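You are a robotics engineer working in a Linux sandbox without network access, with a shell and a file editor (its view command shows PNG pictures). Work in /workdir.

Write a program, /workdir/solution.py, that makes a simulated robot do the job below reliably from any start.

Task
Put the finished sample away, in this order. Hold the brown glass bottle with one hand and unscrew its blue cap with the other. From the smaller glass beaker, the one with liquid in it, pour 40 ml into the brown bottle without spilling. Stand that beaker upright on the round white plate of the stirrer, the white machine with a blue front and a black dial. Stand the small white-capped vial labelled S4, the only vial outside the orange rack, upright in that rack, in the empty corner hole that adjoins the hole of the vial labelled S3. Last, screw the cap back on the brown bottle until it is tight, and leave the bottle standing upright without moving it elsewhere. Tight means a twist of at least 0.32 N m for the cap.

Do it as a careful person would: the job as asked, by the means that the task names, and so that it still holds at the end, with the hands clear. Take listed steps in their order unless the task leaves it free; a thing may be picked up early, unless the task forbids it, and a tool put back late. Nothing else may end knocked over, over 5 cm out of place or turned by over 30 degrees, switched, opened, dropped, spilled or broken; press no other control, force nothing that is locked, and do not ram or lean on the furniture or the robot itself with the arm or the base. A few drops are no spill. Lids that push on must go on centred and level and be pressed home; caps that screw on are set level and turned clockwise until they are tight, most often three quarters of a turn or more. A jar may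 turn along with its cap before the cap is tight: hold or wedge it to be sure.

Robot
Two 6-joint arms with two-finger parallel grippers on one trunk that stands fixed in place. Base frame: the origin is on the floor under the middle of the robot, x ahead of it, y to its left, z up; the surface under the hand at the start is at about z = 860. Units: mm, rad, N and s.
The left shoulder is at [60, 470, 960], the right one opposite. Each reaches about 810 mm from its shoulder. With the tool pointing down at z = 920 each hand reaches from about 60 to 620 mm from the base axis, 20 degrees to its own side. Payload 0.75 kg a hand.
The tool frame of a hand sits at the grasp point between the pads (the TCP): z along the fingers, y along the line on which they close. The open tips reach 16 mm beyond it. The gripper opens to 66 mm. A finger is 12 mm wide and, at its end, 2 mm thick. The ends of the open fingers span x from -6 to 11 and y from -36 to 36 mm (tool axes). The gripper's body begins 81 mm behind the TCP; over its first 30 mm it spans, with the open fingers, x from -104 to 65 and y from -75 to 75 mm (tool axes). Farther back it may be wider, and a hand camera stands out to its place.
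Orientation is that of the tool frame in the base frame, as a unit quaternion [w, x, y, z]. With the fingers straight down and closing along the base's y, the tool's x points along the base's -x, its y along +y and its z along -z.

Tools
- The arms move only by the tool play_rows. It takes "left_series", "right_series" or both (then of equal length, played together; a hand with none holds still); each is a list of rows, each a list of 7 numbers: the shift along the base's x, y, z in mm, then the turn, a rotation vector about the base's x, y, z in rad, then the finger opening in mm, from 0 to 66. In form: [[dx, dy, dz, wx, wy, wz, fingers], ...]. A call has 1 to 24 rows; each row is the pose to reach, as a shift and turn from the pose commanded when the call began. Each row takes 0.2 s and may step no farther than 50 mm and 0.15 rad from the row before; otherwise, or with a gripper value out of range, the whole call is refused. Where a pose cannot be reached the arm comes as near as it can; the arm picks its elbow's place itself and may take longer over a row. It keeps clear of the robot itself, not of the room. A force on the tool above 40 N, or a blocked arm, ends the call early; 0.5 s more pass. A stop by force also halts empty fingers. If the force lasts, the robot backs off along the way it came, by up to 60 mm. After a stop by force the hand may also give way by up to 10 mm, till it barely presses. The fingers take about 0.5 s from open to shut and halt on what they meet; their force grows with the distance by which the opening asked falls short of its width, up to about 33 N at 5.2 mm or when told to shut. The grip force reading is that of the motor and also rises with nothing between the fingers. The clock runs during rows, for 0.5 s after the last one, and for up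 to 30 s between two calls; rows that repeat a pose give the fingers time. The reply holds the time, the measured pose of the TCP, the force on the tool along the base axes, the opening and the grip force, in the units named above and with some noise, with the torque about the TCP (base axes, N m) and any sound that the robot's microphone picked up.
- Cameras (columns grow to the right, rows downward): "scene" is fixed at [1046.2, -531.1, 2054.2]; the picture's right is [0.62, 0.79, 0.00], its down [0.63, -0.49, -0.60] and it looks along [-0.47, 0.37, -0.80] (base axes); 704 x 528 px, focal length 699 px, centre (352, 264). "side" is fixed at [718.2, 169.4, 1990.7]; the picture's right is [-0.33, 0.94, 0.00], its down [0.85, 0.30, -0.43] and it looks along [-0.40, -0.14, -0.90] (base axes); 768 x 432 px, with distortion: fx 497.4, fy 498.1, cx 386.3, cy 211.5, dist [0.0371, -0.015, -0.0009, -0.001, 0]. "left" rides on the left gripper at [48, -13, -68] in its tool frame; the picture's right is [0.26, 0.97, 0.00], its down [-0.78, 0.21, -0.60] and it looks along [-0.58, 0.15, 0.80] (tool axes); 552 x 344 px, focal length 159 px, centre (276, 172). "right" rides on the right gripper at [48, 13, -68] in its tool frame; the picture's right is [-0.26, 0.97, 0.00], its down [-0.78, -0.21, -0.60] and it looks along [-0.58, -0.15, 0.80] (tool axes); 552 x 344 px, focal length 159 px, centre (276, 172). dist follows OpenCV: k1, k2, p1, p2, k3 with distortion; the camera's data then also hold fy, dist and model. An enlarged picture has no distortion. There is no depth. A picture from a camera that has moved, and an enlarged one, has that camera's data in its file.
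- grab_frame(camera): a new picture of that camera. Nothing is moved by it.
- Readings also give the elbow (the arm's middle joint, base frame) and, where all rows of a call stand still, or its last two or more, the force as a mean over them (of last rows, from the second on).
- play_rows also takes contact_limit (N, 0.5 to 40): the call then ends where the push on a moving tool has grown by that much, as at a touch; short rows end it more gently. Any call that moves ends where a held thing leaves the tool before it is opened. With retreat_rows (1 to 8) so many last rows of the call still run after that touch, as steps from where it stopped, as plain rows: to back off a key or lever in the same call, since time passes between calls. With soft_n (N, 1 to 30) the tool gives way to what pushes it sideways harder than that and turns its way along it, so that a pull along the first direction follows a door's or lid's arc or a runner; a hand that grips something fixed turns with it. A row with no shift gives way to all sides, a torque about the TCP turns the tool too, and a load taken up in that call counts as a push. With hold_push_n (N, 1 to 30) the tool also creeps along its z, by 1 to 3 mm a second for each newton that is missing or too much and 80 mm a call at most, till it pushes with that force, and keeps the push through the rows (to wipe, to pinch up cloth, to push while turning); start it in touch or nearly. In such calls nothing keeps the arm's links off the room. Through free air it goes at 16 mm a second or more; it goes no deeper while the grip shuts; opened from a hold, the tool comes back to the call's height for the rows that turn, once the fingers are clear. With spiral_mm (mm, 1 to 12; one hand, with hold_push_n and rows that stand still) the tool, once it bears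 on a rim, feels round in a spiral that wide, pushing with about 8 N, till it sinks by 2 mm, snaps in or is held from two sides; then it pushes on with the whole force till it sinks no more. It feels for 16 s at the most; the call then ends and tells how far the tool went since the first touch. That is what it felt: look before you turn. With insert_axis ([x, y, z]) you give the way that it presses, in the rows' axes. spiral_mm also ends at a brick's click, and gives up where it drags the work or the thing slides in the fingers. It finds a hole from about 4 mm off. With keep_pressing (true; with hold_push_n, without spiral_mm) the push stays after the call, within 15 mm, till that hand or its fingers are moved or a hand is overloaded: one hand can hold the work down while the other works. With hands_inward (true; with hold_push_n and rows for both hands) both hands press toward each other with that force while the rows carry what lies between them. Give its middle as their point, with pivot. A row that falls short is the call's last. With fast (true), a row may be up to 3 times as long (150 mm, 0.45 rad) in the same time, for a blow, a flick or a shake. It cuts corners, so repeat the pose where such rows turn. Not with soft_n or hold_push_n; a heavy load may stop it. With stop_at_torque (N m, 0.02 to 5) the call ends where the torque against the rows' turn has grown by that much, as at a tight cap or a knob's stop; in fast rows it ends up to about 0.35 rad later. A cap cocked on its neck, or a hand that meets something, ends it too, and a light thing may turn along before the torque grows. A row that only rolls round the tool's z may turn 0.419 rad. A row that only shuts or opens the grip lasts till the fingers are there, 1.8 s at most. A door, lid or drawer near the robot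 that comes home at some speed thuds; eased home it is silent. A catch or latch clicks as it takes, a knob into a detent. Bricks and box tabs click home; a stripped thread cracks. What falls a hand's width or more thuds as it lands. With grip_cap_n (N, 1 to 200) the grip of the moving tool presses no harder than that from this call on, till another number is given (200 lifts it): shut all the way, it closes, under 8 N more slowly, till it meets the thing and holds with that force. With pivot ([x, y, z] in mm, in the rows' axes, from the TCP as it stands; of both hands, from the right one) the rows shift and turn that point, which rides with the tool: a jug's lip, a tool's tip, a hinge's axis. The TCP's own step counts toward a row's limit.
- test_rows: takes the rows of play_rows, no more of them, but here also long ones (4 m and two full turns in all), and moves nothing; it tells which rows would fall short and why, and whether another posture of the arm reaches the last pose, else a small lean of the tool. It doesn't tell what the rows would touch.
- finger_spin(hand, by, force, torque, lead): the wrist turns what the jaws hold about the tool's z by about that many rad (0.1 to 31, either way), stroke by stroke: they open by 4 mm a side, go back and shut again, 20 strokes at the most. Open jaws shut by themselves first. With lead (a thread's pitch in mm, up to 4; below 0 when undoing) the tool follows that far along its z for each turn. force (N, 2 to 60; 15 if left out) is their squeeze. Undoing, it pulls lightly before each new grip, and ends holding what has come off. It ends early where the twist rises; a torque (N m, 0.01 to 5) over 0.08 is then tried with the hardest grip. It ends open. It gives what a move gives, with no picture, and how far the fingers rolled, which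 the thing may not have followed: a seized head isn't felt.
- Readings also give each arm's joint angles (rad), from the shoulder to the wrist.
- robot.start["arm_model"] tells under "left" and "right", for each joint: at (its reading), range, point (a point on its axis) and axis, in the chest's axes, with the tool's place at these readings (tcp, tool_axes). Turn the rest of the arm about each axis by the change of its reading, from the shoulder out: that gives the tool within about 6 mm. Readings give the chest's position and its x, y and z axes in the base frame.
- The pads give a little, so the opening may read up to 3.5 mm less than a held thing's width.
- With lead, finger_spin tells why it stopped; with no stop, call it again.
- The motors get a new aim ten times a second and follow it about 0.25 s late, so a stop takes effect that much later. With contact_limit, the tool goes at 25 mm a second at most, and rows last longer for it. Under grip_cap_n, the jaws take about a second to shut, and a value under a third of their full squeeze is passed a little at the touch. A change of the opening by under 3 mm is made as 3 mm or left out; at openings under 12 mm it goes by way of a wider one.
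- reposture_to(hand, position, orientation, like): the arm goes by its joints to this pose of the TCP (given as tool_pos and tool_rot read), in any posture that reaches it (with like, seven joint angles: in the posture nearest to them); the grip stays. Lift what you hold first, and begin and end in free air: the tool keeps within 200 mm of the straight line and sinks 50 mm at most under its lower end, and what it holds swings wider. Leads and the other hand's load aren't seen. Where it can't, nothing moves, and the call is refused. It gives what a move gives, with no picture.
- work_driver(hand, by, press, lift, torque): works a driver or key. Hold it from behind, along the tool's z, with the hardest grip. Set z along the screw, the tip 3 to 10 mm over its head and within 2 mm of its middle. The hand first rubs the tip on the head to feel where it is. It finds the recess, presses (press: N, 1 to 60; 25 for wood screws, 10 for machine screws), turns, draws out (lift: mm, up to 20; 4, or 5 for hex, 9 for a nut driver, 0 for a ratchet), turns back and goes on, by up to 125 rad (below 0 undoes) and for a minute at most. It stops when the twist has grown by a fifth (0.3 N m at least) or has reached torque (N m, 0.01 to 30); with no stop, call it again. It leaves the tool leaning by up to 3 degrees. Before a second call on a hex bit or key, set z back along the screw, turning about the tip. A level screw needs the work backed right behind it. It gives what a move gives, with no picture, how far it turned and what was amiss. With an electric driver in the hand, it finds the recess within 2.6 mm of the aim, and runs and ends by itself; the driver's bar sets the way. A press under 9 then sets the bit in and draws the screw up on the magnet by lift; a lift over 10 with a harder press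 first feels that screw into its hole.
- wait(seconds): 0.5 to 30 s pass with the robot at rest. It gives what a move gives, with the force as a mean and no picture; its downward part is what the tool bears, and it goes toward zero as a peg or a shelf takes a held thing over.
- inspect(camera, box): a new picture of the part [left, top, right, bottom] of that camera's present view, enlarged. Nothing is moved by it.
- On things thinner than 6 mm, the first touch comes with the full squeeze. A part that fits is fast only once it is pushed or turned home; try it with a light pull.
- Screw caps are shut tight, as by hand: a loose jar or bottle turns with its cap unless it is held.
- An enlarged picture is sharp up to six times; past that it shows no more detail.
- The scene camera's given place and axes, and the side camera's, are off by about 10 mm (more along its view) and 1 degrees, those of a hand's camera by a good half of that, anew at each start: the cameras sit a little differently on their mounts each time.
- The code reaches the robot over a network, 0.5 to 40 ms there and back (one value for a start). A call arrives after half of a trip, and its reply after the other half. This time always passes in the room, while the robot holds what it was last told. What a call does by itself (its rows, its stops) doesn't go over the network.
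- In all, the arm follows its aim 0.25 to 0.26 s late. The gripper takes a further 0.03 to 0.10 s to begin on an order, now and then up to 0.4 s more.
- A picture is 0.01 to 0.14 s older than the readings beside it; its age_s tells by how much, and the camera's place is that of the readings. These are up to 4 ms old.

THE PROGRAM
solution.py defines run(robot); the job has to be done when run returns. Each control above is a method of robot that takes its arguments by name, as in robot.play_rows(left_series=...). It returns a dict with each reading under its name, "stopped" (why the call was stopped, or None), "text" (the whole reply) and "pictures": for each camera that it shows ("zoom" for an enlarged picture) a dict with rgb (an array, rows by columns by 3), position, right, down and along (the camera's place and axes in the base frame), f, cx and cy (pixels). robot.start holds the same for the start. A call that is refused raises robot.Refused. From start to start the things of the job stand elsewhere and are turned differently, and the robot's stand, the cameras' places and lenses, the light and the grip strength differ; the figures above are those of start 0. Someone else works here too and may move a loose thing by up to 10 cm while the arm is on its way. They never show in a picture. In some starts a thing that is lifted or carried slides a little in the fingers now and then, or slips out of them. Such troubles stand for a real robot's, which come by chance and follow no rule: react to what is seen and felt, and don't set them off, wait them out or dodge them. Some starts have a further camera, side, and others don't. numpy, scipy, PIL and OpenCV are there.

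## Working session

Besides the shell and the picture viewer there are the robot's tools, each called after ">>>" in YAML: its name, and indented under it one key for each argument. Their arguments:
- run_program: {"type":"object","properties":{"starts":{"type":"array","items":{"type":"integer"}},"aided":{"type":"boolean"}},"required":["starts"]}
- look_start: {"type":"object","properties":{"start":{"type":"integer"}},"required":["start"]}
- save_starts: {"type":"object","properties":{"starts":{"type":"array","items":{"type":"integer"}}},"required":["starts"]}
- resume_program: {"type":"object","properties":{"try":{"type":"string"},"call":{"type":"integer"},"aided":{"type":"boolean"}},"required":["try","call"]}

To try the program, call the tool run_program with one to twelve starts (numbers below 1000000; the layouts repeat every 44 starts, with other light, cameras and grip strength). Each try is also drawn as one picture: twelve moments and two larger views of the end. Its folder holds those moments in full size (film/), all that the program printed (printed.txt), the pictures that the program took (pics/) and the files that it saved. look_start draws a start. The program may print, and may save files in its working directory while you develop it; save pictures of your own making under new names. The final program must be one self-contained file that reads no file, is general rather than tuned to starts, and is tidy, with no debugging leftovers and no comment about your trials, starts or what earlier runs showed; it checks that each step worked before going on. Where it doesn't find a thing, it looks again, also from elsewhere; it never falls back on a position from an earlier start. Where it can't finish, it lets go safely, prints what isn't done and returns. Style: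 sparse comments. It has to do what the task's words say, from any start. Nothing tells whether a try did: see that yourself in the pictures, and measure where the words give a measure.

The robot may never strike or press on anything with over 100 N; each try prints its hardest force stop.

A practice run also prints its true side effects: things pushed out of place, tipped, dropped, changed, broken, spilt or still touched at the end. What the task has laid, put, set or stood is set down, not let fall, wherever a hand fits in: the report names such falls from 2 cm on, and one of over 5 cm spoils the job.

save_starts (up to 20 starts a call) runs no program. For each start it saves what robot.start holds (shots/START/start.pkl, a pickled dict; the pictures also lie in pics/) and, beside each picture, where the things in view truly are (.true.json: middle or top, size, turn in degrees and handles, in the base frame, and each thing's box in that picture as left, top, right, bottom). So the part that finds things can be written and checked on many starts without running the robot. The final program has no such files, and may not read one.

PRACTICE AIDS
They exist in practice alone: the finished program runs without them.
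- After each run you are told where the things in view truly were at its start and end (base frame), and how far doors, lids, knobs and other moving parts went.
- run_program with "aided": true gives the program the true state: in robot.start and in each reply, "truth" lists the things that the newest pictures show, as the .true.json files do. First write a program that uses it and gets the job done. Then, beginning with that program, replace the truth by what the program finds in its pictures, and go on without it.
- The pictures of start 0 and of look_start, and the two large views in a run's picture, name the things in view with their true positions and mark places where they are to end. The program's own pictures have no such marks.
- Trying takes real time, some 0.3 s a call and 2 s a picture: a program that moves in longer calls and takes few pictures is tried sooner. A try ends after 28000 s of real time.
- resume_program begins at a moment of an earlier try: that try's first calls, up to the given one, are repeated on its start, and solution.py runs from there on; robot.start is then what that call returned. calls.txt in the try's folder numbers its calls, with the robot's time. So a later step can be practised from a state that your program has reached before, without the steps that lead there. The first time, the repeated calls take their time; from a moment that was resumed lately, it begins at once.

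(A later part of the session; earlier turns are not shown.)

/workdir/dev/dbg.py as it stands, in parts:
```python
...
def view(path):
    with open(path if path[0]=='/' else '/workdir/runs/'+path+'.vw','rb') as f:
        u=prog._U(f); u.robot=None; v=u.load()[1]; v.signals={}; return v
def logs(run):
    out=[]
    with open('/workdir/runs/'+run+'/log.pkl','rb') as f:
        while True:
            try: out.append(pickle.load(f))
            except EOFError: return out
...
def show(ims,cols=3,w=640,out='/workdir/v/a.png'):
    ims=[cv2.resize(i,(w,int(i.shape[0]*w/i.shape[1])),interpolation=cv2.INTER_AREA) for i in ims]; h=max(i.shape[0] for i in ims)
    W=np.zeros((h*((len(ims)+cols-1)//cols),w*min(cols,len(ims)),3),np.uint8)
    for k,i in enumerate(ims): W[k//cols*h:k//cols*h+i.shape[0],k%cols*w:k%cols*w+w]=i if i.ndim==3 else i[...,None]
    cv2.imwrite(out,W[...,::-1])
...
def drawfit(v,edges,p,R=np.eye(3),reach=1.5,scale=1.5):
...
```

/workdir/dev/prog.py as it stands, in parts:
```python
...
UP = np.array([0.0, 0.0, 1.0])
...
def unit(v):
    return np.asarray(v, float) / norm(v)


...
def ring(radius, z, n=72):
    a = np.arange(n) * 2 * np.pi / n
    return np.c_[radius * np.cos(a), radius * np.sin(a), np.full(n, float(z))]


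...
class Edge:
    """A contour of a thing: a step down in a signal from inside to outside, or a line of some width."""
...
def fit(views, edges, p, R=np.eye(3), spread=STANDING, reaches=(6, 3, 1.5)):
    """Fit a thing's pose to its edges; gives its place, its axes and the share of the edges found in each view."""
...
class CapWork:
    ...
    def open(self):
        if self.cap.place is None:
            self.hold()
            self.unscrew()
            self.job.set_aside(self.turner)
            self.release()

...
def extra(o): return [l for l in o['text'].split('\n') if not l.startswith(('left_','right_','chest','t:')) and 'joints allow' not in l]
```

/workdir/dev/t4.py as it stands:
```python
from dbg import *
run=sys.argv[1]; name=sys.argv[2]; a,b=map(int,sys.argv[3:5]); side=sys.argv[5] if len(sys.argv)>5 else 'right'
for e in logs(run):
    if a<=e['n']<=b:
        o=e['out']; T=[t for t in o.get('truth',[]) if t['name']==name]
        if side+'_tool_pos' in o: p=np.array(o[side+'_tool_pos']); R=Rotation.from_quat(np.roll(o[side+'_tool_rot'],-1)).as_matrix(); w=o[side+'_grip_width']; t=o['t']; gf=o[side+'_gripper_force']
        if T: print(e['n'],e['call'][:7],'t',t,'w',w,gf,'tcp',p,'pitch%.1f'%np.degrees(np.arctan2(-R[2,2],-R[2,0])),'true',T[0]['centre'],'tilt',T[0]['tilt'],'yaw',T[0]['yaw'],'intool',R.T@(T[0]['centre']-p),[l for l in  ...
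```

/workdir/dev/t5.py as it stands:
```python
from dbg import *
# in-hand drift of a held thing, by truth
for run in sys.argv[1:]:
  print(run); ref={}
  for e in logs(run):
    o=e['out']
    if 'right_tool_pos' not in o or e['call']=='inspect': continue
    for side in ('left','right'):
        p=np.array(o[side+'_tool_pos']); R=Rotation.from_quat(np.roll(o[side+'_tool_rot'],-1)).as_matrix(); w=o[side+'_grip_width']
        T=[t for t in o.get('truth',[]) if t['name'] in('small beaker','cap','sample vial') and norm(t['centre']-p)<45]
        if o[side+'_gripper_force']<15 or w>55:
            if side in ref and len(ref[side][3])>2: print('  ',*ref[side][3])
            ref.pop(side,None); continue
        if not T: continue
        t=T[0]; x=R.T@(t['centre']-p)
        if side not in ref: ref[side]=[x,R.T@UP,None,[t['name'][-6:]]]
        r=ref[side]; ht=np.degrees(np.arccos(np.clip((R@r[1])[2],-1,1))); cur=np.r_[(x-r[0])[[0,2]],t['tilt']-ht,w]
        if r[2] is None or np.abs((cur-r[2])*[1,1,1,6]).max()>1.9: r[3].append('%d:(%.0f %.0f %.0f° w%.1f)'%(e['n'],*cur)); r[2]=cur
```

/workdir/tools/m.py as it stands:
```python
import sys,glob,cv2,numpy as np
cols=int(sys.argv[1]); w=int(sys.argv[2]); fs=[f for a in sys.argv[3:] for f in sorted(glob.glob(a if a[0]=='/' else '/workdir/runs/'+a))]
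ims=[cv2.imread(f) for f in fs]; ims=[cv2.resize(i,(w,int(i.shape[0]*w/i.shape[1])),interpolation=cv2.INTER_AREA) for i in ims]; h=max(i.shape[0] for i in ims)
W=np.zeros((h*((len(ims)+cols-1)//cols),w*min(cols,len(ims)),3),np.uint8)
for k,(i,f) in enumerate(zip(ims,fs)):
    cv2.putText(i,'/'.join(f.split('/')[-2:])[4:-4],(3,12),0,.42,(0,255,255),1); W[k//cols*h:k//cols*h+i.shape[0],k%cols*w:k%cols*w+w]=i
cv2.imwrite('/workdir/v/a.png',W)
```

View /workdir/v/a.png

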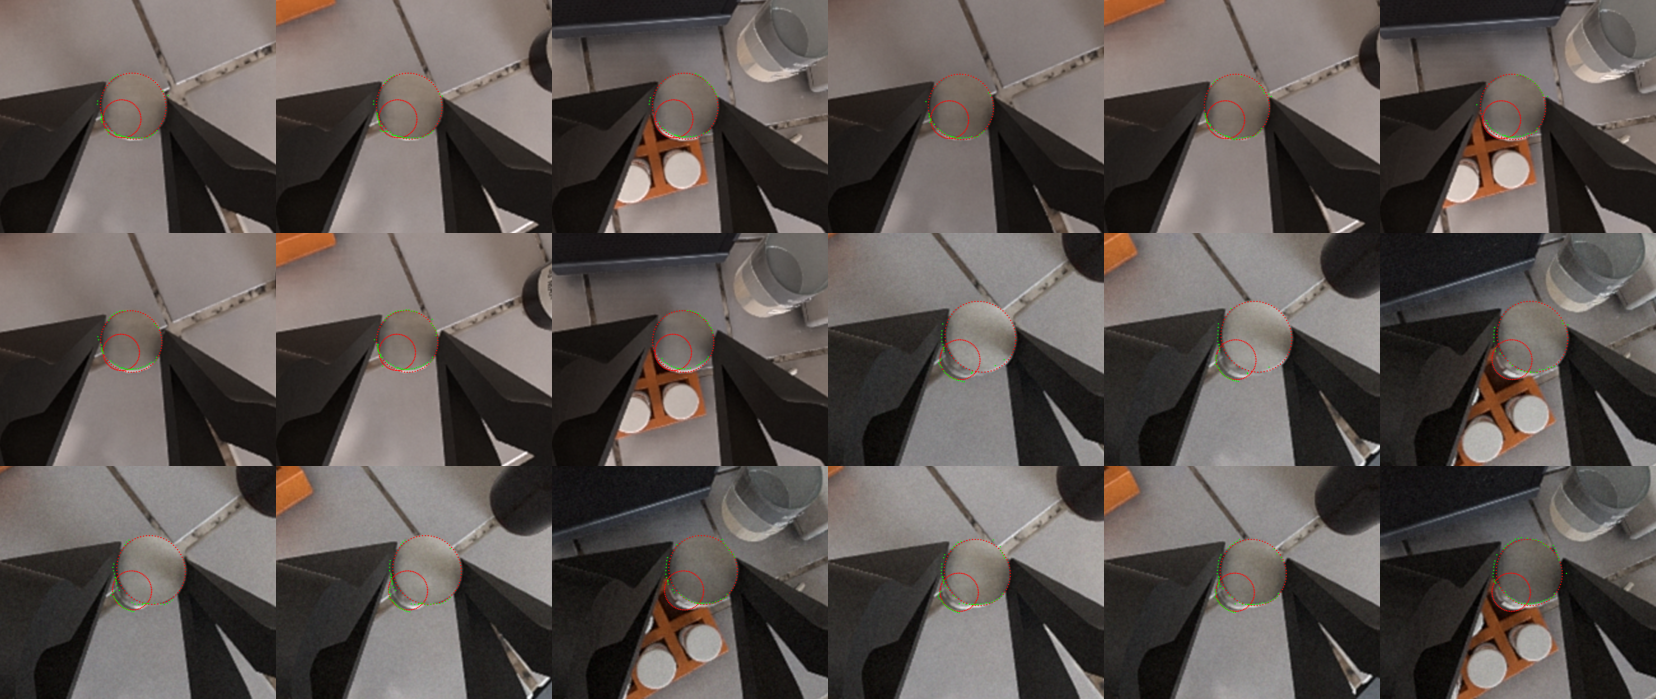

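```bash
cd /workdir/dev; python3 t4.py 024_start102 "small beaker" 153 166 | cut -c1-190; python3 t4.py 024_start102 "lab bottle" 153 166 | cut -c1-150;  python3 t4.py 024_start88 "small beaker" 123 131 | cut -c1-190; python3 t5.py 025_start1 025_start7 025_start9 025_start20 025_start22 025_start26 024_start93 024_start131 024_start119 024_start88 024_start102 024_start99
```

```text
153 play_ro t 303.0 w 66.0 0.0 tcp [ 427.8 -181.8  900.5] pitch34.8 true [430.0, -183.0, 896.0] tilt 0 yaw -81.0 intool [ 3.  -2.4  3.4] []
154 play_ro t 304.3 w 51.1 32.8 tcp [ 428.  -181.   900.6] pitch34.8 true [430.0, -181.0, 896.0] tilt 0 yaw -81.0 intool [ 2.8 -1.3  3.9] []
155 inspect t 304.3 w 51.1 32.8 tcp [ 428.  -181.   900.6] pitch34.8 true [430.0, -181.0, 896.0] tilt 0 yaw -81.0 intool [ 2.8 -1.3  3.9] 
156 play_ro t 306.3 w 51.1 32.6 tcp [ 428.4 -181.1  940.4] pitch35.0 true [430.0, -181.0, 935.0] tilt 0 yaw -81.0 intool [ 3.6 -1.   4.2] []
157 play_ro t 308.1 w 51.1 33.3 tcp [ 429.2 -181.9 1000.7] pitch34.8 true [430.0, -182.0, 995.0] tilt 0 yaw -81.0 intool [ 4.3 -0.7  3.7] []
158 play_ro t 311.6 w 50.2 29.5 tcp [ 310.5   25.1 1086.2] pitch60.5 true [307.0, 25.0, 1083.0] tilt 25 yaw -117.0 intool [ 4.6 -0.7  1. ] []
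159 play_ro t 313.5 w 49.2 30.4 tcp [ 316.3   43.5 1026.7] pitch60.7 true [311.0, 43.0, 1024.0] tilt 25 yaw -119.0 intool [ 5.9 -0.9 -0.4] []
160 inspect t 313.5 w 49.2 30.4 tcp [ 316.3   43.5 1026.7] pitch60.7 true [311.0, 43.0, 1024.0] tilt 25 yaw -119.0 intool [ 5.9 -0.9 -0.4] 
161 inspect t 313.5 w 49.2 30.4 tcp [ 316.3   43.5 1026.7] pitch60.7 true [311.0, 43.0, 1024.0] tilt 25 yaw -119.0 intool [ 5.9 -0.9 -0.4] 
162 play_ro t 316.6 w 49.2 31.5 tcp [ 316.    46.4 1012.4] pitch85.6 true [310.0, 47.0, 1013.0] tilt 50 yaw -118.0 intool [ 6.   0.2 -1. ] []
163 play_ro t 317.5 w 49.2 30.9 tcp [ 315.    46.2 1012.4] pitch86.5 true [309.0, 46.0, 1013.0] tilt 51 yaw -118.0 intool [ 5.9 -0.5 -1.2] []
164 inspect t 317.5 w 49.2 30.9 tcp [ 315.    46.2 1012.4] pitch86.5 true [309.0, 46.0, 1013.0] tilt 51 yaw -118.0 intool [ 5.9 -0.5 -1.2] 
165 play_ro t 322.9 w 49.2 31.0 tcp [ 317.3   45.  1015.5] pitch97.3 true [311.0, 45.0, 1018.0] tilt 61 yaw -117.0 intool [ 6.5  0.  -1.9] []
166 play_ro t 328.2 w 49.2 31.0 tcp [ 317.2   44.7 1019.9] pitch108.4 true [312.0, 45.0, 1024.0] tilt 71 yaw -116.0 intool [ 6.1  0.9 -2.3] []
153 play_ro t 303.0 w 66.0 0.0 tcp [ 427.8 -181.8  900.5] pitch34.8 true [357.0, 26.0, 928.0] tilt 0 yaw -106.0 intool [-56.6 209.2  44.4] []
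154 play_ro t 304.3 w 51.1 32.8 tcp [ 428.  -181.   900.6] pitch34.8 true [357.0, 26.0, 928.0] tilt 0 yaw -106.0 intool [-56.9 208.4  44.3] []
155 inspect t 304.3 w 51.1 32.8 tcp [ 428.  -181.   900.6] pitch34.8 true [357.0, 26.0, 928.0] tilt 0 yaw -106.0 intool [-56.9 208.4  44.3] 
156 play_ro t 306.3 w 51.1 32.6 tcp [ 428.4 -181.1  940.4] pitch35.0 true [357.0, 26.0, 928.0] tilt 0 yaw -106.0 intool [-24.  207.8  66.2] []
157 play_ro t 308.1 w 51.1 33.3 tcp [ 429.2 -181.9 1000.7] pitch34.8 true [357.0, 26.0, 928.0] tilt 0 yaw -106.0 intool [ 25.6 207.2 100.6] []
158 play_ro t 311.6 w 50.2 29.5 tcp [ 310.5   25.1 1086.2] pitch60.5 true [357.0, 26.0, 928.0] tilt 0 yaw -106.0 intool [ 34.9 -40.2 156.1] []
159 play_ro t 313.5 w 49.2 30.4 tcp [ 316.3   43.5 1026.7] pitch60.7 true [357.0, 26.0, 928.0] tilt 0 yaw -106.0 intool [  9.6 -42.8  98.9] []
160 inspect t 313.5 w 49.2 30.4 tcp [ 316.3   43.5 1026.7] pitch60.7 true [357.0, 26.0, 928.0] tilt 0 yaw -106.0 intool [  9.6 -42.8  98.9] 
161 inspect t 313.5 w 49.2 30.4 tcp [ 316.3   43.5 1026.7] pitch60.7 true [357.0, 26.0, 928.0] tilt 0 yaw -106.0 intool [  9.6 -42.8  98.9] 
162 play_ro t 316.6 w 49.2 31.5 tcp [ 316.    46.4 1012.4] pitch85.6 true [357.0, 26.0, 928.0] tilt 0 yaw -106.0 intool [-37.2 -47.8  74.5] []
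163 play_ro t 317.5 w 49.2 30.9 tcp [ 315.    46.2 1012.4] pitch86.5 true [357.0, 26.0, 928.0] tilt 0 yaw -106.0 intool [-39.5 -47.4  74.1] []
164 inspect t 317.5 w 49.2 30.9 tcp [ 315.    46.2 1012.4] pitch86.5 true [357.0, 26.0, 928.0] tilt 0 yaw -106.0 intool [-39.5 -47.4  74.1] 
165 play_ro t 322.9 w 49.2 31.0 tcp [ 317.3   45.  1015.5] pitch97.3 true [357.0, 26.0, 928.0] tilt 0 yaw -106.0 intool [-51.6 -47.5  68.3] []
166 play_ro t 328.2 w 49.2 31.0 tcp [ 317.2   44.7 1019.9] pitch108.4 true [357.0, 26.0, 928.0] tilt 0 yaw -106.0 intool [-65.8 -48.5  60.8] []
123 play_ro t 255.0 w 65.8 0.0 tcp [ 433.2 -272.5  898.9] pitch34.5 true [437.0, -277.0, 896.0] tilt 0 yaw 143.0 intool [ 2.7 -5.7  1.9] []
124 play_ro t 256.3 w 51.0 32.9 tcp [ 434.2 -272.   898.9] pitch34.4 true [437.0, -276.0, 896.0] tilt 0 yaw 143.0 intool [ 2.9 -4.6  1.5] []
125 inspect t 256.3 w 51.0 32.9 tcp [ 434.2 -272.   898.9] pitch34.4 true [437.0, -276.0, 896.0] tilt 0 yaw 143.0 intool [ 2.9 -4.6  1.5] 
126 play_ro t 258.3 w 51.0 32.3 tcp [ 432.  -270.8  936.1] pitch35.0 true [436.0, -275.0, 933.0] tilt 0 yaw 143.0 intool [ 2.7 -5.5  2.3] []
127 play_ro t 262.3 w 51.0 33.1 tcp [ 308.2 -218.7 1087.4] pitch62.9 true [308.0, -222.0, 1084.0] tilt 22 yaw 151.0 intool [ 4.  -1.8  1.9] []
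128 play_ro t 264.2 w 51.0 32.4 tcp [ 307.6 -218.8 1024.8] pitch63.6 true [308.0, -222.0, 1022.0] tilt 23 yaw 151.0 intool [ 3.3 -2.2  1.6] []
129 inspect t 264.2 w 51.0 32.4 tcp [ 307.6 -218.8 1024.8] pitch63.6 true [308.0, -222.0, 1022.0] tilt 23 yaw 151.0 intool [ 3.3 -2.2  1.6] 
130 inspect t 264.2 w 51.0 32.4 tcp [ 307.6 -218.8 1024.8] pitch63.6 true [308.0, -222.0, 1022.0] tilt 23 yaw 151.0 intool [ 3.3 -2.2  1.6] 
131 play_ro t 267.0 w 51.0 32.7 tcp [ 306.  -221.7 1009.4] pitch88.6 true [305.0, -225.0, 1008.0] tilt 48 yaw 147.0 intool [ 3.2 -1.3  1.3] []
025_start1
025_start7
025_start9
   beaker 70:(0 0 0° w51.9) 74:(-3 3 -0° w51.7) 79:(-0 1 -1° w51.9)
   beaker 99:(0 0 0° w52.5) 103:(-2 3 -1° w52.5) 105:(-3 1 -0° w52.5) 108:(0 1 -0° w52.5)
   beaker 128:(0 0 0° w53.3) 132:(-2 3 0° w53.3) 136:(-3 -0 -0° w53.3) 137:(-0 1 -0° w53.3)
   e vial 201:(0 0 1° w28.1) 206:(2 1 -1° w28.1) 213:(-0 0 -1° w28.1)
025_start20
   beaker 66:(0 0 0° w50.4) 70:(4 2 2° w50.4) 75:(-0 0 1° w50.4)
   beaker 94:(0 0 -0° w50.7) 98:(3 1 1° w50.7) 103:(-0 0 -0° w51.0)
   beaker 123:(0 0 -0° w51.2) 127:(3 0 2° w51.2) 132:(1 -1 -1° w51.5)
   e vial 178:(0 0 1° w28.3) 184:(5 3 -1° w28.3) 185:(3 5 -2° w28.3) 186:(-2 5 -1° w28.3) 189:(13 3 -2° w28.3) 190:(-5 2 -1° w28.3) 191:(-1 1 0° w28.3)
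   e vial 203:(0 0 1° w28.3) 209:(4 2 -1° w28.3) 210:(2 4 -2° w28.3) 211:(-4 4 -2° w28.3) 214:(13 2 -2° w28.3) 215:(-5 2 -0° w28.3) 216:(-2 0 1° w28.3)
025_start22
   beaker 68:(0 0 0° w51.1) 70:(34 24 -1° w51.1) 72:(38 21 -0° w51.1) 74:(36 27 -1° w51.1) 77:(32 24 2° w50.9) 80:(36 15 1° w50.9) 83:(38 17 9° w50.7) 84:(36 8 12° w50.7) 85:(35 6 10° w49.4)
   beaker 137:(0 0 -0° w51.6) 141:(5 -1 -4° w50.9) 143:(4 4 -5° w50.9) 146:(3 -0 2° w50.9) 148:(3 -2 -1° w50.9)
   e vial 189:(0 0 1° w28.5) 194:(-2 -0 0° w28.5)
025_start26
   e vial 173:(0 0 1° w28.4) 179:(0 -0 -1° w28.4) 185:(-1 0 1° w28.4)
024_start93
   cap 75:(0 0 -0° w44.5) 76:(7 1 -2° w44.5)
   cap 81:(0 0 -0° w45.0) 82:(6 -0 -3° w44.6)
   cap 90:(0 0 -0° w45.4) 91:(6 -0 -3° w45.0)
   cap 97:(0 0 0° w44.1) 98:(3 0 -3° w43.0)
   cap 104:(0 0 1° w44.3) 105:(4 1 -3° w43.7)
   cap 112:(0 0 1° w44.3) 113:(3 -0 -3° w43.9)
   cap 118:(0 0 1° w44.5) 119:(-2 1 -1° w40.5)
   cap 65:(0 0 0° w51.8) 69:(0 0 -0° w51.3) 76:(5 2 -0° w45.7) 97:(4 3 -1° w45.2) 98:(4 2 0° w44.8) 105:(4 1 -0° w44.3) 107:(4 1 -0° w43.9) 113:(3 2 -0° w44.3) 114:(3 2 -0° w43.9) 119:(3 -1 2° w45.5) 120:(3 -1 2° w45.0) 121:(3 -2 1° w43.7) 127:(4 0 2° w43.2) 129:(4 1 2° w43.6)
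   cap 159:(0 0 -0° w44.8) 160:(8 -0 -3° w44.8)
   cap 165:(0 0 0° w45.5) 166:(8 1 -4° w45.5)
   cap 170:(0 0 0° w44.6) 171:(7 0 -4° w44.6)
   cap 175:(0 0 -0° w45.7) 176:(7 0 -4° w45.7)
   cap 181:(0 0 -0° w44.8) 182:(7 -1 -4° w44.8)
   cap 186:(0 0 0° w45.4) 187:(8 0 -4° w45.4)
   cap 191:(0 0 -0° w44.8) 192:(6 -1 -4° w44.6)
   cap 208:(0 0 0° w45.7) 209:(6 1 -4° w44.8)
   cap 217:(0 0 0° w45.2) 218:(31 -2 -4° w32.0)
   cap 149:(0 0 0° w51.7) 151:(1 -0 -0° w50.9) 157:(2 -0 -0° w50.0) 160:(1 -1 1° w49.1) 164:(2 -1 -0° w48.6) 165:(2 -0 -0° w48.2) 166:(4 -1 -0° w47.5) 169:(4 -1 -0° w47.0) 171:(4 -1 -0° w45.9) 174:(5 -1 -0° w45.5) 184:(5 -1 -0° w45.0) 192:(6 -1 -1° w43.7) 209:(7 -7 1° w42.5) 217:(8 -7 -0° w42.1) 218:(7 -5 2° w42.1) 222:(6 -6 4° w42.1)
024_start131
   cap 82:(0 0 0° w44.7) 83:(3 -1 -1° w44.7)
   cap 91:(0 0 0° w44.7) 92:(4 -1 -2° w44.4)
   cap 100:(0 0 0° w44.7) 101:(-5 -1 1° w43.5)
   cap 71:(0 0 0° w54.8) 77:(1 -0 -0° w53.6) 82:(2 0 -0° w53.1) 83:(6 2 0° w45.8) 92:(6 2 -1° w44.4) 101:(5 -5 4° w47.0) 102:(5 -5 4° w46.4) 103:(6 -5 3° w47.0) 104:(7 -0 -0° w43.2)
   cap 148:(0 0 -0° w45.8) 149:(3 -0 -2° w45.8)
   cap 157:(0 0 0° w44.4) 158:(3 0 -2° w44.4)
   cap 162:(0 0 -0° w45.2) 163:(2 -1 -1° w45.2)
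   cap 167:(0 0 0° w45.8) 168:(3 -0 -2° w45.8)
   cap 172:(0 0 -0° w44.4) 173:(2 -1 -1° w44.4)
   cap 177:(0 0 0° w45.5) 178:(3 -1 -2° w45.2)
   cap 194:(0 0 0° w45.8) 195:(3 -1 -1° w44.4)
   cap 201:(0 0 1° w45.8) 202:(17 -0 1° w42.9)
   cap 221:(0 0 2° w45.2) 222:(2 1 -1° w45.2)
   cap 230:(0 0 1° w45.8) 231:(4 0 -0° w44.4)
   cap 239:(0 0 2° w42.6) 240:(19 -0 6° w0.0)
   cap 139:(0 0 0° w53.6) 141:(0 0 -0° w53.1) 148:(1 -1 -0° w52.5) 149:(-3 -1 -0° w52.2) 151:(1 -0 -0° w52.2) 162:(2 0 -0° w51.3) 166:(2 0 -0° w50.8) 173:(1 0 1° w50.2) 175:(3 0 -0° w50.2) 178:(1 0 -0° w50.2) 180:(3 -1 -0° w50.2) 186:(-7 1 1° w49.6) 188:(4 -0 -1° w49.3) 195:(7 -1 0° w44.1) 202:(7 -0 3° w43.8) 211:(7 -1 1° w43.5) 228:(7 -3 -0° w43.5) 240:(7 -1 6° w43.2) 245:(7 -2 4° w43.2) 247:(7 -3 2° w43.2) 248:(8 -10 2° w42.0) 250:(13 -16 33° w41.5)
024_start119
   cap 75:(0 0 0° w45.4) 76:(4 3 -2° w45.1)
   cap 81:(0 0 0° w45.6) 82:(4 3 -1° w45.6)
   cap 88:(0 0 0° w45.8) 89:(3 2 -2° w45.8)
   cap 95:(0 0 -0° w45.6) 96:(4 2 -1° w45.6)
   cap 102:(0 0 0° w44.6) 103:(4 2 -0° w44.6)
   cap 109:(0 0 0° w45.1) 110:(3 3 -0° w45.1)
   cap 118:(0 0 0° w45.6) 119:(4 2 -1° w45.6)
   cap 134:(0 0 0° w45.8) 135:(13 -7 -0° w42.7)
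   cap 142:(0 0 2° w44.9) 143:(3 2 2° w44.4)
   cap 148:(0 0 2° w44.4) 149:(3 4 -0° w44.4)
   cap 156:(0 0 2° w44.4) 157:(-0 1 -0° w44.4)
   cap 167:(0 0 0° w45.1) 168:(3 3 -0° w44.9)
   cap 175:(0 0 1° w45.6) 176:(4 3 1° w45.6)
   cap 184:(0 0 5° w45.8) 185:(4 3 3° w44.4)
   cap 193:(0 0 8° w46.8) 194:(4 3 5° w46.8)
   cap 62:(0 0 -0° w54.7) 66:(0 1 -0° w54.2) 76:(2 -0 -0° w52.3) 78:(3 1 -0° w51.8) 82:(3 0 0° w50.9) 85:(3 -0 0° w50.4) 88:(3 1 -1° w49.9) 89:(3 1 -1° w49.4) 91:(3 1 -1° w49.0) 96:(3 1 0° w48.0) 105:(3 1 -0° w47.5) 110:(3 1 -0° w46.8) 122:(4 2 -1° w46.3) 128:(-3 1 -0° w46.3) 130:(-0 1 -0° w46.3) 132:(4 1 -1° w46.3) 135:(6 2 1° w43.9) 147:(4 0 2° w43.4) 157:(-3 1 -0° w43.4) 159:(2 1 1° w43.4) 167:(4 1 -1° w43.4) 168:(3 0 1° w42.7) 176:(3 1 1° w42.2) 179:(4 1 3° w42.0) 185:(3 1 3° w41.3) 187:(3 2 7° w41.3) 194:(-0 2 7° w41.0) 196:(3 3 10° w41.0) 202:(3 2 7° w41.0) 203:(-3 2 8° w40.8) 205:(1 2 8° w40.8) 207:(3 3 13° w40.8) 208:(2 -0 6° w40.8)
   cap 223:(0 0 -0° w50.2) 224:(0 -0 -0° w49.7)
024_start88
   cap 74:(0 0 -0° w45.4) 75:(2 1 -2° w45.4)
   cap 81:(0 0 0° w44.8) 82:(4 -0 -2° w44.8)
   cap 87:(0 0 0° w44.5) 88:(3 -0 -1° w44.5)
   cap 93:(0 0 0° w45.9) 98:(-3 -1 1° w45.6)
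   cap 65:(0 0 -0° w54.3) 67:(1 -0 -0° w53.5) 72:(1 -0 -0° w52.9) 75:(2 -1 -1° w51.0) 82:(-0 0 -1° w50.7) 94:(-10 -1 -1° w50.4)
   beaker 124:(0 0 0° w51.0) 127:(1 0 -6° w51.0) 140:(0 1 5° w50.7) 142:(-0 0 3° w50.7)
   beaker 162:(0 0 -0° w51.0) 164:(18 14 30° w51.8) 165:(19 15 -27° w51.8) 169:(18 14 -32° w51.8) 175:(18 15 -25° w51.8) 177:(18 16 33° w51.8) 178:(19 14 23° w51.8) 181:(14 16 36° w51.8) 182:(17 13 25° w51.8) 184:(12 13 27° w51.5) 185:(13 14 2° w51.5) 187:(13 14 -22° w51.5) 189:(13 10 -17° w51.5) 191:(11 10 -18° w51.5) 194:(14 11 7° w51.5)
024_start102
   cap 77:(0 0 -0° w45.1) 78:(-4 -3 -2° w45.4)
   cap 86:(0 0 0° w44.4) 87:(-4 -4 -2° w44.4)
   cap 94:(0 0 0° w45.1) 95:(-5 -4 -2° w45.1)
   cap 100:(0 0 -0° w45.6) 101:(-4 -4 -2° w45.6)
   cap 107:(0 0 0° w45.8) 108:(-3 -4 -2° w45.8)
   cap 112:(0 0 -0° w45.6) 113:(-4 -4 -2° w45.6)
   cap 118:(0 0 -0° w44.6) 119:(-4 -4 -2° w44.6)
   cap 66:(0 0 0° w54.7) 77:(0 -1 -0° w54.2) 78:(2 -1 -0° w52.1) 87:(2 -2 -0° w51.4) 97:(1 -2 -0° w50.9) 113:(-0 -1 -0° w50.4) 126:(-9 -1 0° w50.2)
   beaker 154:(0 0 -0° w51.1) 158:(2 -3 -3° w50.2) 159:(3 -4 -4° w49.2) 166:(3 -6 -4° w49.2) 170:(3 -4 -4° w49.2) 172:(5 -4 4° w49.2)
   beaker 191:(0 0 -0° w50.4) 206:(0 -0 -0° w49.9)
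   beaker 236:(0 0 0° w49.9) 242:(1 0 2° w49.7) 244:(0 0 0° w49.7)
   e vial 268:(0 0 1° w28.1) 271:(-1 1 -1° w28.1) 272:(1 -0 -1° w28.1) 274:(1 -2 -1° w28.1)
   cap 354:(0 0 -0° w45.4) 355:(3 2 -2° w45.4)
   cap 363:(0 0 -0° w45.1) 364:(3 2 -3° w45.1)
   cap 374:(0 0 -0° w45.1) 375:(4 2 -2° w45.1)
   cap 387:(0 0 0° w0.0) 388:(1 4 -0° w0.0) 394:(3 2 -1° w0.0) 397:(4 4 -1° w0.0)
   cap 405:(0 0 0° w45.4) 406:(4 -1 -1° w44.6) 413:(3 1 -2° w45.4) 414:(6 6 -2° w0.0) 416:(7 10 -3° w0.0) 417:(8 13 -3° w0.0)
   cap 424:(0 0 2° w45.1) 427:(-0 0 -0° w44.9)
   cap 379:(0 0 0° w55.0) 386:(3 -0 1° w53.8) 387:(5 -1 -1° w50.9) 391:(5 -1 -1° w50.4) 399:(5 -1 -1° w49.9) 405:(6 -1 -1° w49.2) 407:(7 -0 -1° w48.5) 410:(7 0 -1° w48.0) 413:(8 0 -0° w47.5) 414:(9 -1 1° w46.8) 416:(10 -1 1° w46.3) 422:(10 -1 -0° w45.8) 427:(10 -0 -0° w45.4)
024_start99
   cap 75:(0 0 1° w44.6) 76:(-7 -5 -3° w44.6)
   cap 84:(0 0 0° w44.6) 85:(-7 -3 -4° w44.6)
   cap 93:(0 0 0° w45.4) 94:(-7 -4 -3° w45.0)
   cap 99:(0 0 -0° w45.4) 100:(-7 -4 -4° w45.4)
   cap 105:(0 0 0° w45.0) 106:(-7 -3 -4° w45.0)
   cap 114:(0 0 0° w44.3) 115:(-7 -4 -3° w44.3)
   cap 120:(0 0 -0° w44.3) 121:(-7 -4 -2° w44.3)
   cap 127:(0 0 -0° w44.6) 132:(-4 2 -1° w44.6) 133:(-10 1 -3° w44.6)
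   cap 65:(0 0 -0° w52.6) 67:(0 1 1° w52.2) 76:(0 1 1° w51.1) 109:(-1 0 -0° w50.4) 121:(-3 0 1° w50.0) 128:(-9 0 1° w50.0)
   beaker 155:(0 0 0° w51.1) 159:(-3 1 0° w51.1) 163:(-5 -2 1° w51.1) 167:(-4 -4 1° w51.1) 172:(-3 1 0° w50.8) 174:(0 -1 -0° w50.4) 176:(1 -1 -0° w50.0) 177:(1 -1 -0° w50.4) 178:(1 -2 -0° w50.0)
   beaker 193:(0 0 -0° w50.4) 196:(2 -0 0° w50.0) 197:(-3 -0 0° w50.0) 201:(-3 -5 1° w50.0) 206:(-3 1 0° w50.0) 208:(1 -1 -0° w50.0) 210:(3 -3 1° w49.7)
   e vial 266:(0 0 1° w28.1) 275:(-2 -0 1° w28.1)
   cap 304:(0 0 -0° w45.0) 307:(1 -2 -0° w45.0) 308:(3 -1 3° w44.3) 315:(4 -0 1° w44.3) 325:(4 -0 3° w44.3) 344:(2 1 2° w44.3)
   cap 377:(0 0 -0° w44.6) 381:(3 -1 -0° w44.6)
   cap 411:(0 0 -0° w45.0) 412:(6 1 -4° w45.0)
   cap 421:(0 0 0° w45.7) 422:(6 2 -4° w45.7)
   cap 428:(0 0 0° w45.4) 429:(6 2 -3° w45.4)
   cap 438:(0 0 -0° w44.6) 439:(6 2 -3° w44.6)
   cap 448:(0 0 1° w45.7) 449:(6 2 -3° w45.7)
   cap 455:(0 0 1° w45.7) 456:(4 1 -1° w45.7)
   cap 401:(0 0 -0° w51.8) 404:(16 0 -0° w51.5) 406:(16 0 -0° w51.1) 412:(17 0 -1° w50.0) 421:(18 1 -0° w49.0) 424:(19 1 -1° w48.6) 433:(21 -0 -1° w48.2) 456:(26 -1 -0° w44.3) 460:(27 -1 -0° w43.9)
```

```bash
cd /workdir; python3 tools/m.py 4 414 '024_start99/f072*.jpg' '024_start99/f129*.jpg' '024_start99/f296*.jpg' '024_start99/f319*.jpg' '024_start99/f405*.jpg' '024_start99/f464*.jpg' '024_start102/f305*.jpg' '024_start102/f343*.jpg' '024_start102/f396*.jpg' '024_start102/f432*.jpg' '024_start99/f309*.jpg' '024_start102/f317*.jpg' '024_start99/f061*.jpg' '024_start99/f068*.jpg' '024_start102/f299*.jpg' '024_start119/f129*.jpg'
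```

```text
(no output)
```

View /workdir/v/a.png

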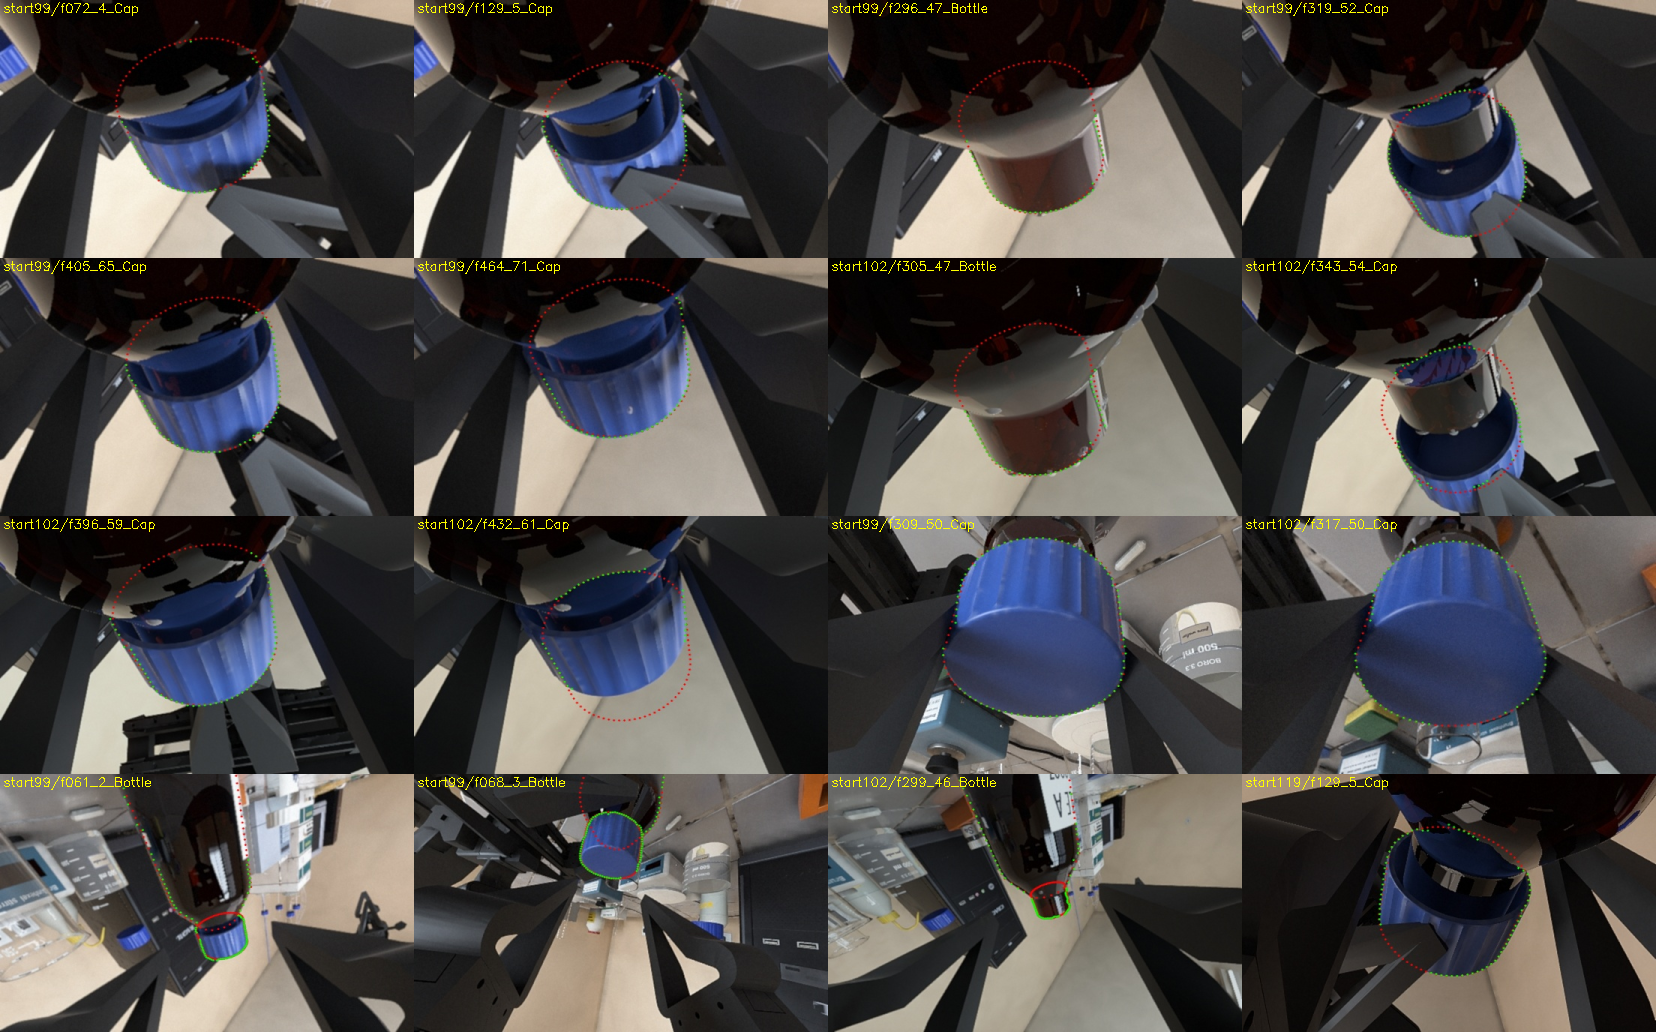

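```bash
cd /workdir; cat > dev/cap1.py <<'E'
from dbg import *
import re
def under(view,foot):
    near=unit((view.p-foot)*[1,1,0])
    return [Edge([ring(23.7,0),ring(23.7,25),ring(23.1,26)],blueness,15,hull=True,keep=lambda p:p[:,2]>2),
            Edge([ring(23.5,0,90)],darkness,8,keep=lambda p:p@near>12)]
ims=[]
for s in (99,102,88,119,93,131):
    run='024_start%d'%s; L={e['n']:e['out'] for e in logs(run)}; row=[]
    for l in open('/workdir/runs/'+run+'/log.txt'):
        if 'seen_cap<' not in l and 'Bottle refit' not in l: continue
        n=int(l[1:].split()[0]); neck='Bottle' in l
        v=view(glob.glob('/workdir/runs/%s/f%03d_*%s.vw'%(run,n,'Bottle' if neck else 'Cap'))[0])
        nm='lab bottle' if neck else 'cap'
        T=[t for k in range(n-3,n+1) for t in L[k].get('truth',[]) if t['name']==nm]
        if not T: continue
        T=T[-1]
        if neck: row.append('NECK %s'%(v.fit[2][0]+68*UP-T['centre'])); continue
        p0=v.fit[0]; E=under(v,p0)
        res=[fit([v],E,p0+d*UP,spread=(3,3,5,0.03,0.03,1e-5),reaches=(6,3,1.5,1.0)) for d in (-6,0,6)]
        p,R,sh=max(res,key=lambda r:r[2][0])
        e=p+13*R[:,2]-T['centre']
        row.append('%d:%s %.2f t%.0f/%d'%(n,e,sh[0],np.degrees(np.arccos(R[2,2])),T['tilt']))
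        if s in(99,102) and n in (72,129,319,405,464,343,396,432): ims.append(drawfit(v,E,p,R,scale=1))
    print(s,' | '.join(row))
show(ims,4,414)
E
cd dev; python3 cap1.py
```

```text
99 72:[-4.3  0.6 -1.5] 0.75 t1/1 | 129:[-2.3 -1.  -0.5] 0.73 t1/1 | NECK [-1.6  1.7  1.2] | 314:[-3.2  0.9  0. ] 0.75 t3/2 | 319:[-3.4  0.9  0.8] 0.75 t4/2 | 328:[-3.9  1.3  0.9] 0.75 t4/2 | 337:[-4.  -0.3 -0.8] 0.76 t4/3 | 340:[-4.1  0.9 -0.4] 0.78 t5/4 | NECK [-2.4  1.6  1. ] | 388:[-4.2  2.4 -2.7] 0.76 t1/0 | 393:[-3.7  1.8 -4.2] 0.71 t2/0 | 400:[-3.7  1.8 -5.3] 0.74 t2/0 | 405:[-3.3  2.7 -3.5] 0.95 t1/0 | 413:[-2.8  3.9 -2.5] 0.73 t3/0 | 423:[-4.   3.3 -4.7] 0.78 t2/0 | 430:[-3.3  2.8 -5.6] 0.67 t1/1 | 440:[-4.1  3.8 -6. ] 0.71 t2/1 | 450:[-2.6  5.6 -3.3] 0.72 t3/1 | 464:[-2.   2.7 -9. ] 0.73 t2/0
102 73:[-1.   0.3 -1. ] 0.73 t2/0 | 127:[ 0.3  1.1 -3. ] 0.79 t1/1 | NECK [ 1.2 -0.   2.3] | 324:[-0.8 -0.1 -0.5] 0.82 t1/0 | 331:[-1.2  0.9 -0. ] 0.81 t1/0 | 337:[-0.7  0.5  1. ] 0.82 t1/0 | 343:[-1.5  0.3 -0.1] 0.80 t2/0 | 348:[-1.3  0.5 -0.1] 0.95 t1/0 | 357:[-2.7  1.6  0.4] 0.81 t1/1 | 366:[-2.8  2.6  0.9] 0.90 t1/1 | 377:[-3.   0.8 -1.2] 0.84 t1/1 | 396:[ 1.2 -0.4 -4.5] 0.94 t1/0 | 419:[-1.8  0.2 -7.9] 0.89 t1/2 | 432:[-3.2  0.2 -9.6] 0.81 t2/1
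88 71:[-4.1 -1.4 -3.3] 0.70 t1/0 | 95:[-4.1 -2.4 -3. ] 0.74 t1/0
119 69:[-7.1  3.8 -0.8] 0.81 t2/0 | 129:[-9.3  2.  -6.7] 0.84 t1/1 | 158:[-7.9  2.5 -9.5] 0.77 t1/1 | 204:[-6.6  2.  -8.6] 0.62 t5/9
93 71:[-3.5 -2.8  2.7] 0.67 t3/0 | 156:[-3.5 -2.9  0.2] 0.73 t3/0 | 199:[-1.4 -5.4 -0.6] 0.25 t0/1
131 76:[-1.5  1.5 -0.9] 0.76 t3/0 | 145:[-1.5  2.  -0. ] 0.76 t1/0 | 187:[-0.5  1.9 -3.6] 0.82 t1/1 | 212:[8.7 3.1 3.5] 0.19 t0/2
```

View /workdir/v/a.png

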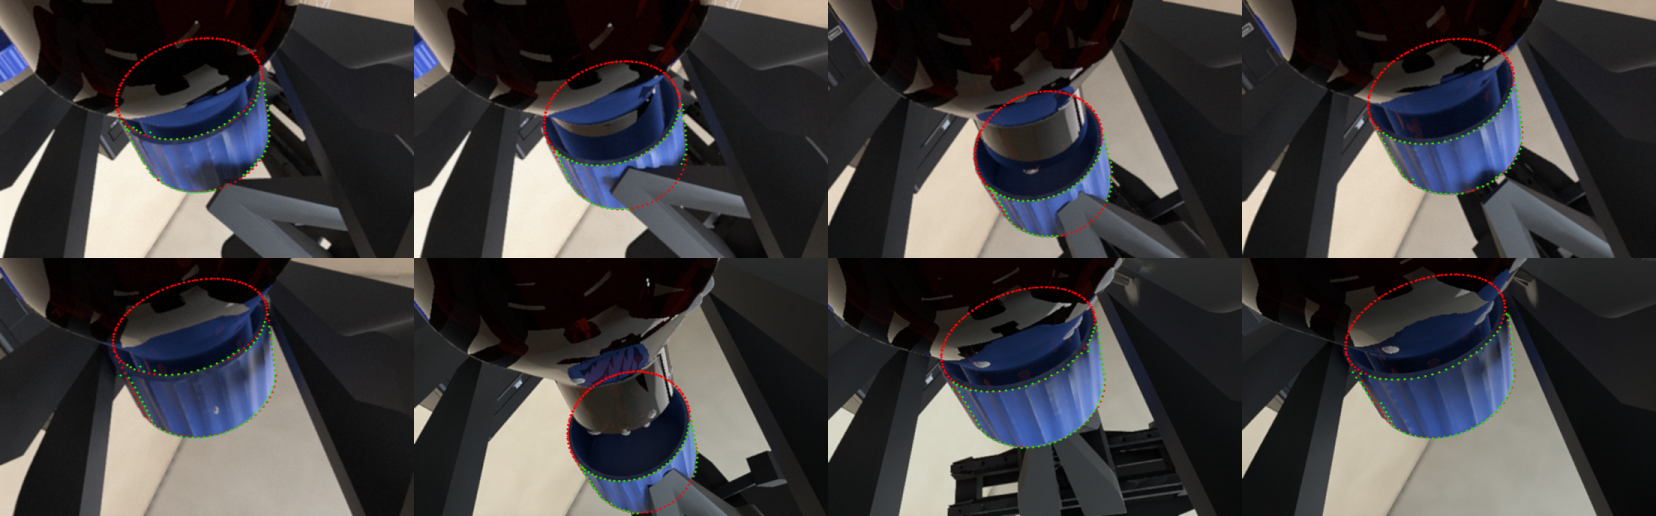

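```bash
cd /workdir/dev; python3 - <<E
from dbg import *
np.set_printoptions(precision=1)
cmd=None
for e in logs('024_start99'):
    o=e['out']
    if (310<=e['n']<=342 or 398<=e['n']<=404) and e['call']=='play_rows':
        rows=e['kw']['left_series']; p=np.array(o['left_tool_pos'])
        cmd=np.array(rows[-1][:3])+(p-rows[-1][:3] if cmd is None or e['n']==398 else cmd)
        print(e['n'],len(rows),np.array(rows[-1][:3]),'pos',p,'cmd-pos',cmd-p,'F',o['left_ft_force'],'| R',o['right_ft_force'],o['right_grip_width'],o['right_tool_pos'][2],[l[:100] for l in extra(o) if 'truth' not in l][:2])
E
```

```text
310 2 [ -2.    0.7 -10.7] pos [ 427.2   -1.3 1021.8] cmd-pos [0. 0. 0.] F [14.6, -16.5, 9.5] | R [-2.1, -3.2, 4.1] 56.2 966.1 []
311 2 [ 0.3 -1.   7.8] pos [ 426.5   -2.4 1028.4] cmd-pos [1.  0.1 1.2] F [-13.6, 15.8, -9.9] | R [-1.2, -2.9, 3.9] 56.2 966.1 []
312 2 [ 1.1  2.  -5.7] pos [ 427.    -2.4 1024.7] cmd-pos [ 1.7  2.2 -0.8] F [12.4, -17.3, 7.9] | R [-2.7, -3.4, 3.8] 56.2 966.1 []
313 2 [-0.2  0.6  1.2] pos [ 426.9   -1.7 1023.5] cmd-pos [1.6 2.  1.6] F [0.7, -1.6, -1.2] | R [-1.2, -2.6, 4.3] 56.2 966.1 []
315 2 [-5.7 -0.3 14.1] pos [ 424.4   -1.3 1024.1] cmd-pos [-1.6  1.4 15.1] F [7.1, -7.2, -2.8] | R [-1.2, -2.6, 3.7] 56.2 966.1 []
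316 2 [ 0.4 -0.5  4.3] pos [ 425.    -2.2 1029.2] cmd-pos [-1.7  1.7 14.3] F [18.6, -23.7, 6.5] | R [-0.9, -3.2, 3.5] 56.2 966.1 []
317 2 [ 0.6 -0.4 -9.3] pos [ 424.9   -2.1 1029.2] cmd-pos [-1.   1.3  5. ] F [13.4, -16.8, 5.9] | R [-2.4, -2.8, 3.0] 56.2 966.0 []
318 2 [ 0.5 -0.1 -2.9] pos [ 424.7   -2.1 1025.8] cmd-pos [-0.3  1.2  5.5] F [16.9, -21.3, 8.5] | R [-1.7, -2.4, 3.1] 56.2 966.0 []
320 8 [  0.5  -0.1 -12.2] pos [ 425.    -2.1 1021.4] cmd-pos [-0.2  1.1 -2.3] F [2.7, -0.7, 2.4] | R [-0.6, -3.6, 3.9] 56.2 966.0 []
321 5 [ 0.6  0.5 13.9] pos [ 423.    -2.4 1029.7] cmd-pos [2.5 1.9 3.3] F [-10.2, 10.8, -8.5] | R [-1.1, -2.3, 3.6] 56.2 966.1 []
322 2 [ 0.8  1.8 -4.9] pos [ 424.2   -1.5 1023.9] cmd-pos [2.1 2.8 4.2] F [15.1, -17.8, 9.1] | R [-0.9, -2.0, 3.1] 56.2 966.1 []
323 2 [ 0.8 -0.5  5.9] pos [ 424.2   -1.2 1029.8] cmd-pos [2.9 2.  4.2] F [-12.1, 15.2, -10.6] | R [-1.5, -2.6, 3.2] 56.2 966.1 []
324 2 [-0.8  0.1 -5.6] pos [ 424.7   -1.7 1024.8] cmd-pos [1.6 2.6 3.7] F [14.6, -19.8, 9.6] | R [-1.2, -2.5, 4.2] 56.2 966.1 []
325 2 [ 1.  -0.3  5.9] pos [ 425.6   -1.  1032. ] cmd-pos [1.7 1.6 2.3] F [-8.0, 9.8, -7.3] | R [-1.7, -2.1, 3.1] 56.2 966.1 []
326 2 [-1.1 -0.3 -5.5] pos [ 425.9   -1.4 1023.3] cmd-pos [0.3 1.6 5.5] F [16.8, -20.7, 8.7] | R [-1.8, -2.6, 3.4] 56.2 966.0 []
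327 2 [-0.8 -0.7  5.5] pos [ 424.5   -1.5 1026. ] cmd-pos [0.8 1.1 8.3] F [-7.9, 9.7, -9.9] | R [-0.7, -3.5, 3.5] 56.2 966.0 []
329 8 [  1.    1.3 -15.7] pos [ 424.6   -1.7 1021.8] cmd-pos [ 1.7  2.6 -3.2] F [5.3, -6.3, 4.1] | R [-1.1, -1.6, 3.3] 56.2 966.0 []
330 5 [ 0.7 -0.3 15.8] pos [ 424.9   -0.8 1029.9] cmd-pos [2.1 1.4 4.5] F [-11.7, 13.6, -10.6] | R [-1.0, -3.0, 4.3] 56.2 966.0 []
331 2 [-2.7 -0.8 -4.3] pos [ 425.5   -0.9 1029.2] cmd-pos [-1.2  0.6  0.8] F [15.1, -16.1, 9.9] | R [-1.0, -2.5, 3.4] 56.2 966.0 []
332 2 [-0.7 -0.5 -1.3] pos [ 424.8   -1.2 1025.4] cmd-pos [-1.2  0.5  3.3] F [15.2, -16.5, 7.7] | R [-0.7, -0.9, 4.1] 56.2 966.0 []
333 2 [2.5 0.7 5.7] pos [ 423.8   -2.1 1026.3] cmd-pos [2.3 2.1 8.1] F [-8.3, 9.8, -9.6] | R [-1.4, -2.4, 3.7] 56.2 966.0 []
334 2 [ 1.3  0.4 -1.5] pos [ 423.9   -2.1 1026.7] cmd-pos [3.6 2.5 6.2] F [1.2, -2.7, -1.7] | R [-0.2, -1.8, 3.1] 56.2 966.0 []
335 2 [ 0.9  0.8 -0.3] pos [ 425.3   -0.8 1027.9] cmd-pos [3.  2.  4.7] F [-9.2, 9.1, -8.2] | R [-1.9, -2.6, 2.8] 56.2 966.0 []
336 2 [-0.5 -0.6  0.9] pos [ 425.4   -0.8 1028.2] cmd-pos [2.4 1.4 5.4] F [3.1, -5.2, 0.5] | R [-1.0, -2.6, 3.6] 56.2 966.0 []
338 8 [ -0.8   0.4 -15. ] pos [ 425.6   -1.5 1021.8] cmd-pos [ 1.4  2.6 -3.2] F [18.0, -22.1, 13.7] | R [-1.2, -2.5, 2.9] 56.2 966.0 []
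339 5 [-1.3 -1.6 15.5] pos [ 425.1   -1.1 1027.3] cmd-pos [0.6 0.6 6.8] F [-5.8, 8.8, -8.1] | R [-1.0, -1.0, 4.2] 56.2 966.0 []
341 8 [  0.6   2.4 -15.6] pos [ 424.9   -1.  1022.1] cmd-pos [ 1.4  2.9 -3.7] F [14.7, -19.0, 14.8] | R [-1.4, -2.8, 2.2] 56.2 966.0 []
342 5 [ 0.2 -0.4 13. ] pos [ 424.3   -0.1 1029.5] cmd-pos [2.2 1.6 2. ] F [-13.7, 16.2, -11.1] | R [-0.6, -2.1, 4.1] 56.2 966.0 []
398 2 [0.4 0.8 5.1] pos [ 426.4   -2.  1031.6] cmd-pos [0. 0. 0.] F [-7.6, 8.7, -8.0] | R [0.2, 2.3, 0.8] 51.8 969.0 []
399 2 [-0.3  0.8 -5.7] pos [ 426.8   -2.3 1025.9] cmd-pos [-0.7  1.1  0. ] F [16.2, -19.8, 7.5] | R [1.0, 1.9, 1.4] 51.8 969.4 []
401 8 [ -0.7  -0.2 -12.1] pos [ 426.5   -1.6 1019.2] cmd-pos [-1.1  0.2 -5.4] F [18.9, -22.5, 12.5] | R [0.4, 1.8, 1.2] 51.8 969.5 []
402 5 [  0.   -0.5 -10.9] pos [ 426.3   -1.3 1019.5] cmd-pos [ -0.9  -0.6 -16.6] F [8.0, -9.0, 9.8] | R [0.8, 2.3, 1.5] 51.8 969.6 []
403 1 [0.6 0.9 9.4] pos [ 426.2   -1.3 1019.6] cmd-pos [-0.2  0.3 -7.3] F [-0.8, 1.5, -2.1] | R [0.7, 2.4, 2.4] 51.5 969.6 []
404 3 [0. 0. 0.] pos [ 425.8   -1.1 1019.6] cmd-pos [ 0.2  0.1 -7.3] F [-1.3, 0.2, -2.8] | R [0.6, 2.4, 1.2] 51.5 969.7 []
```

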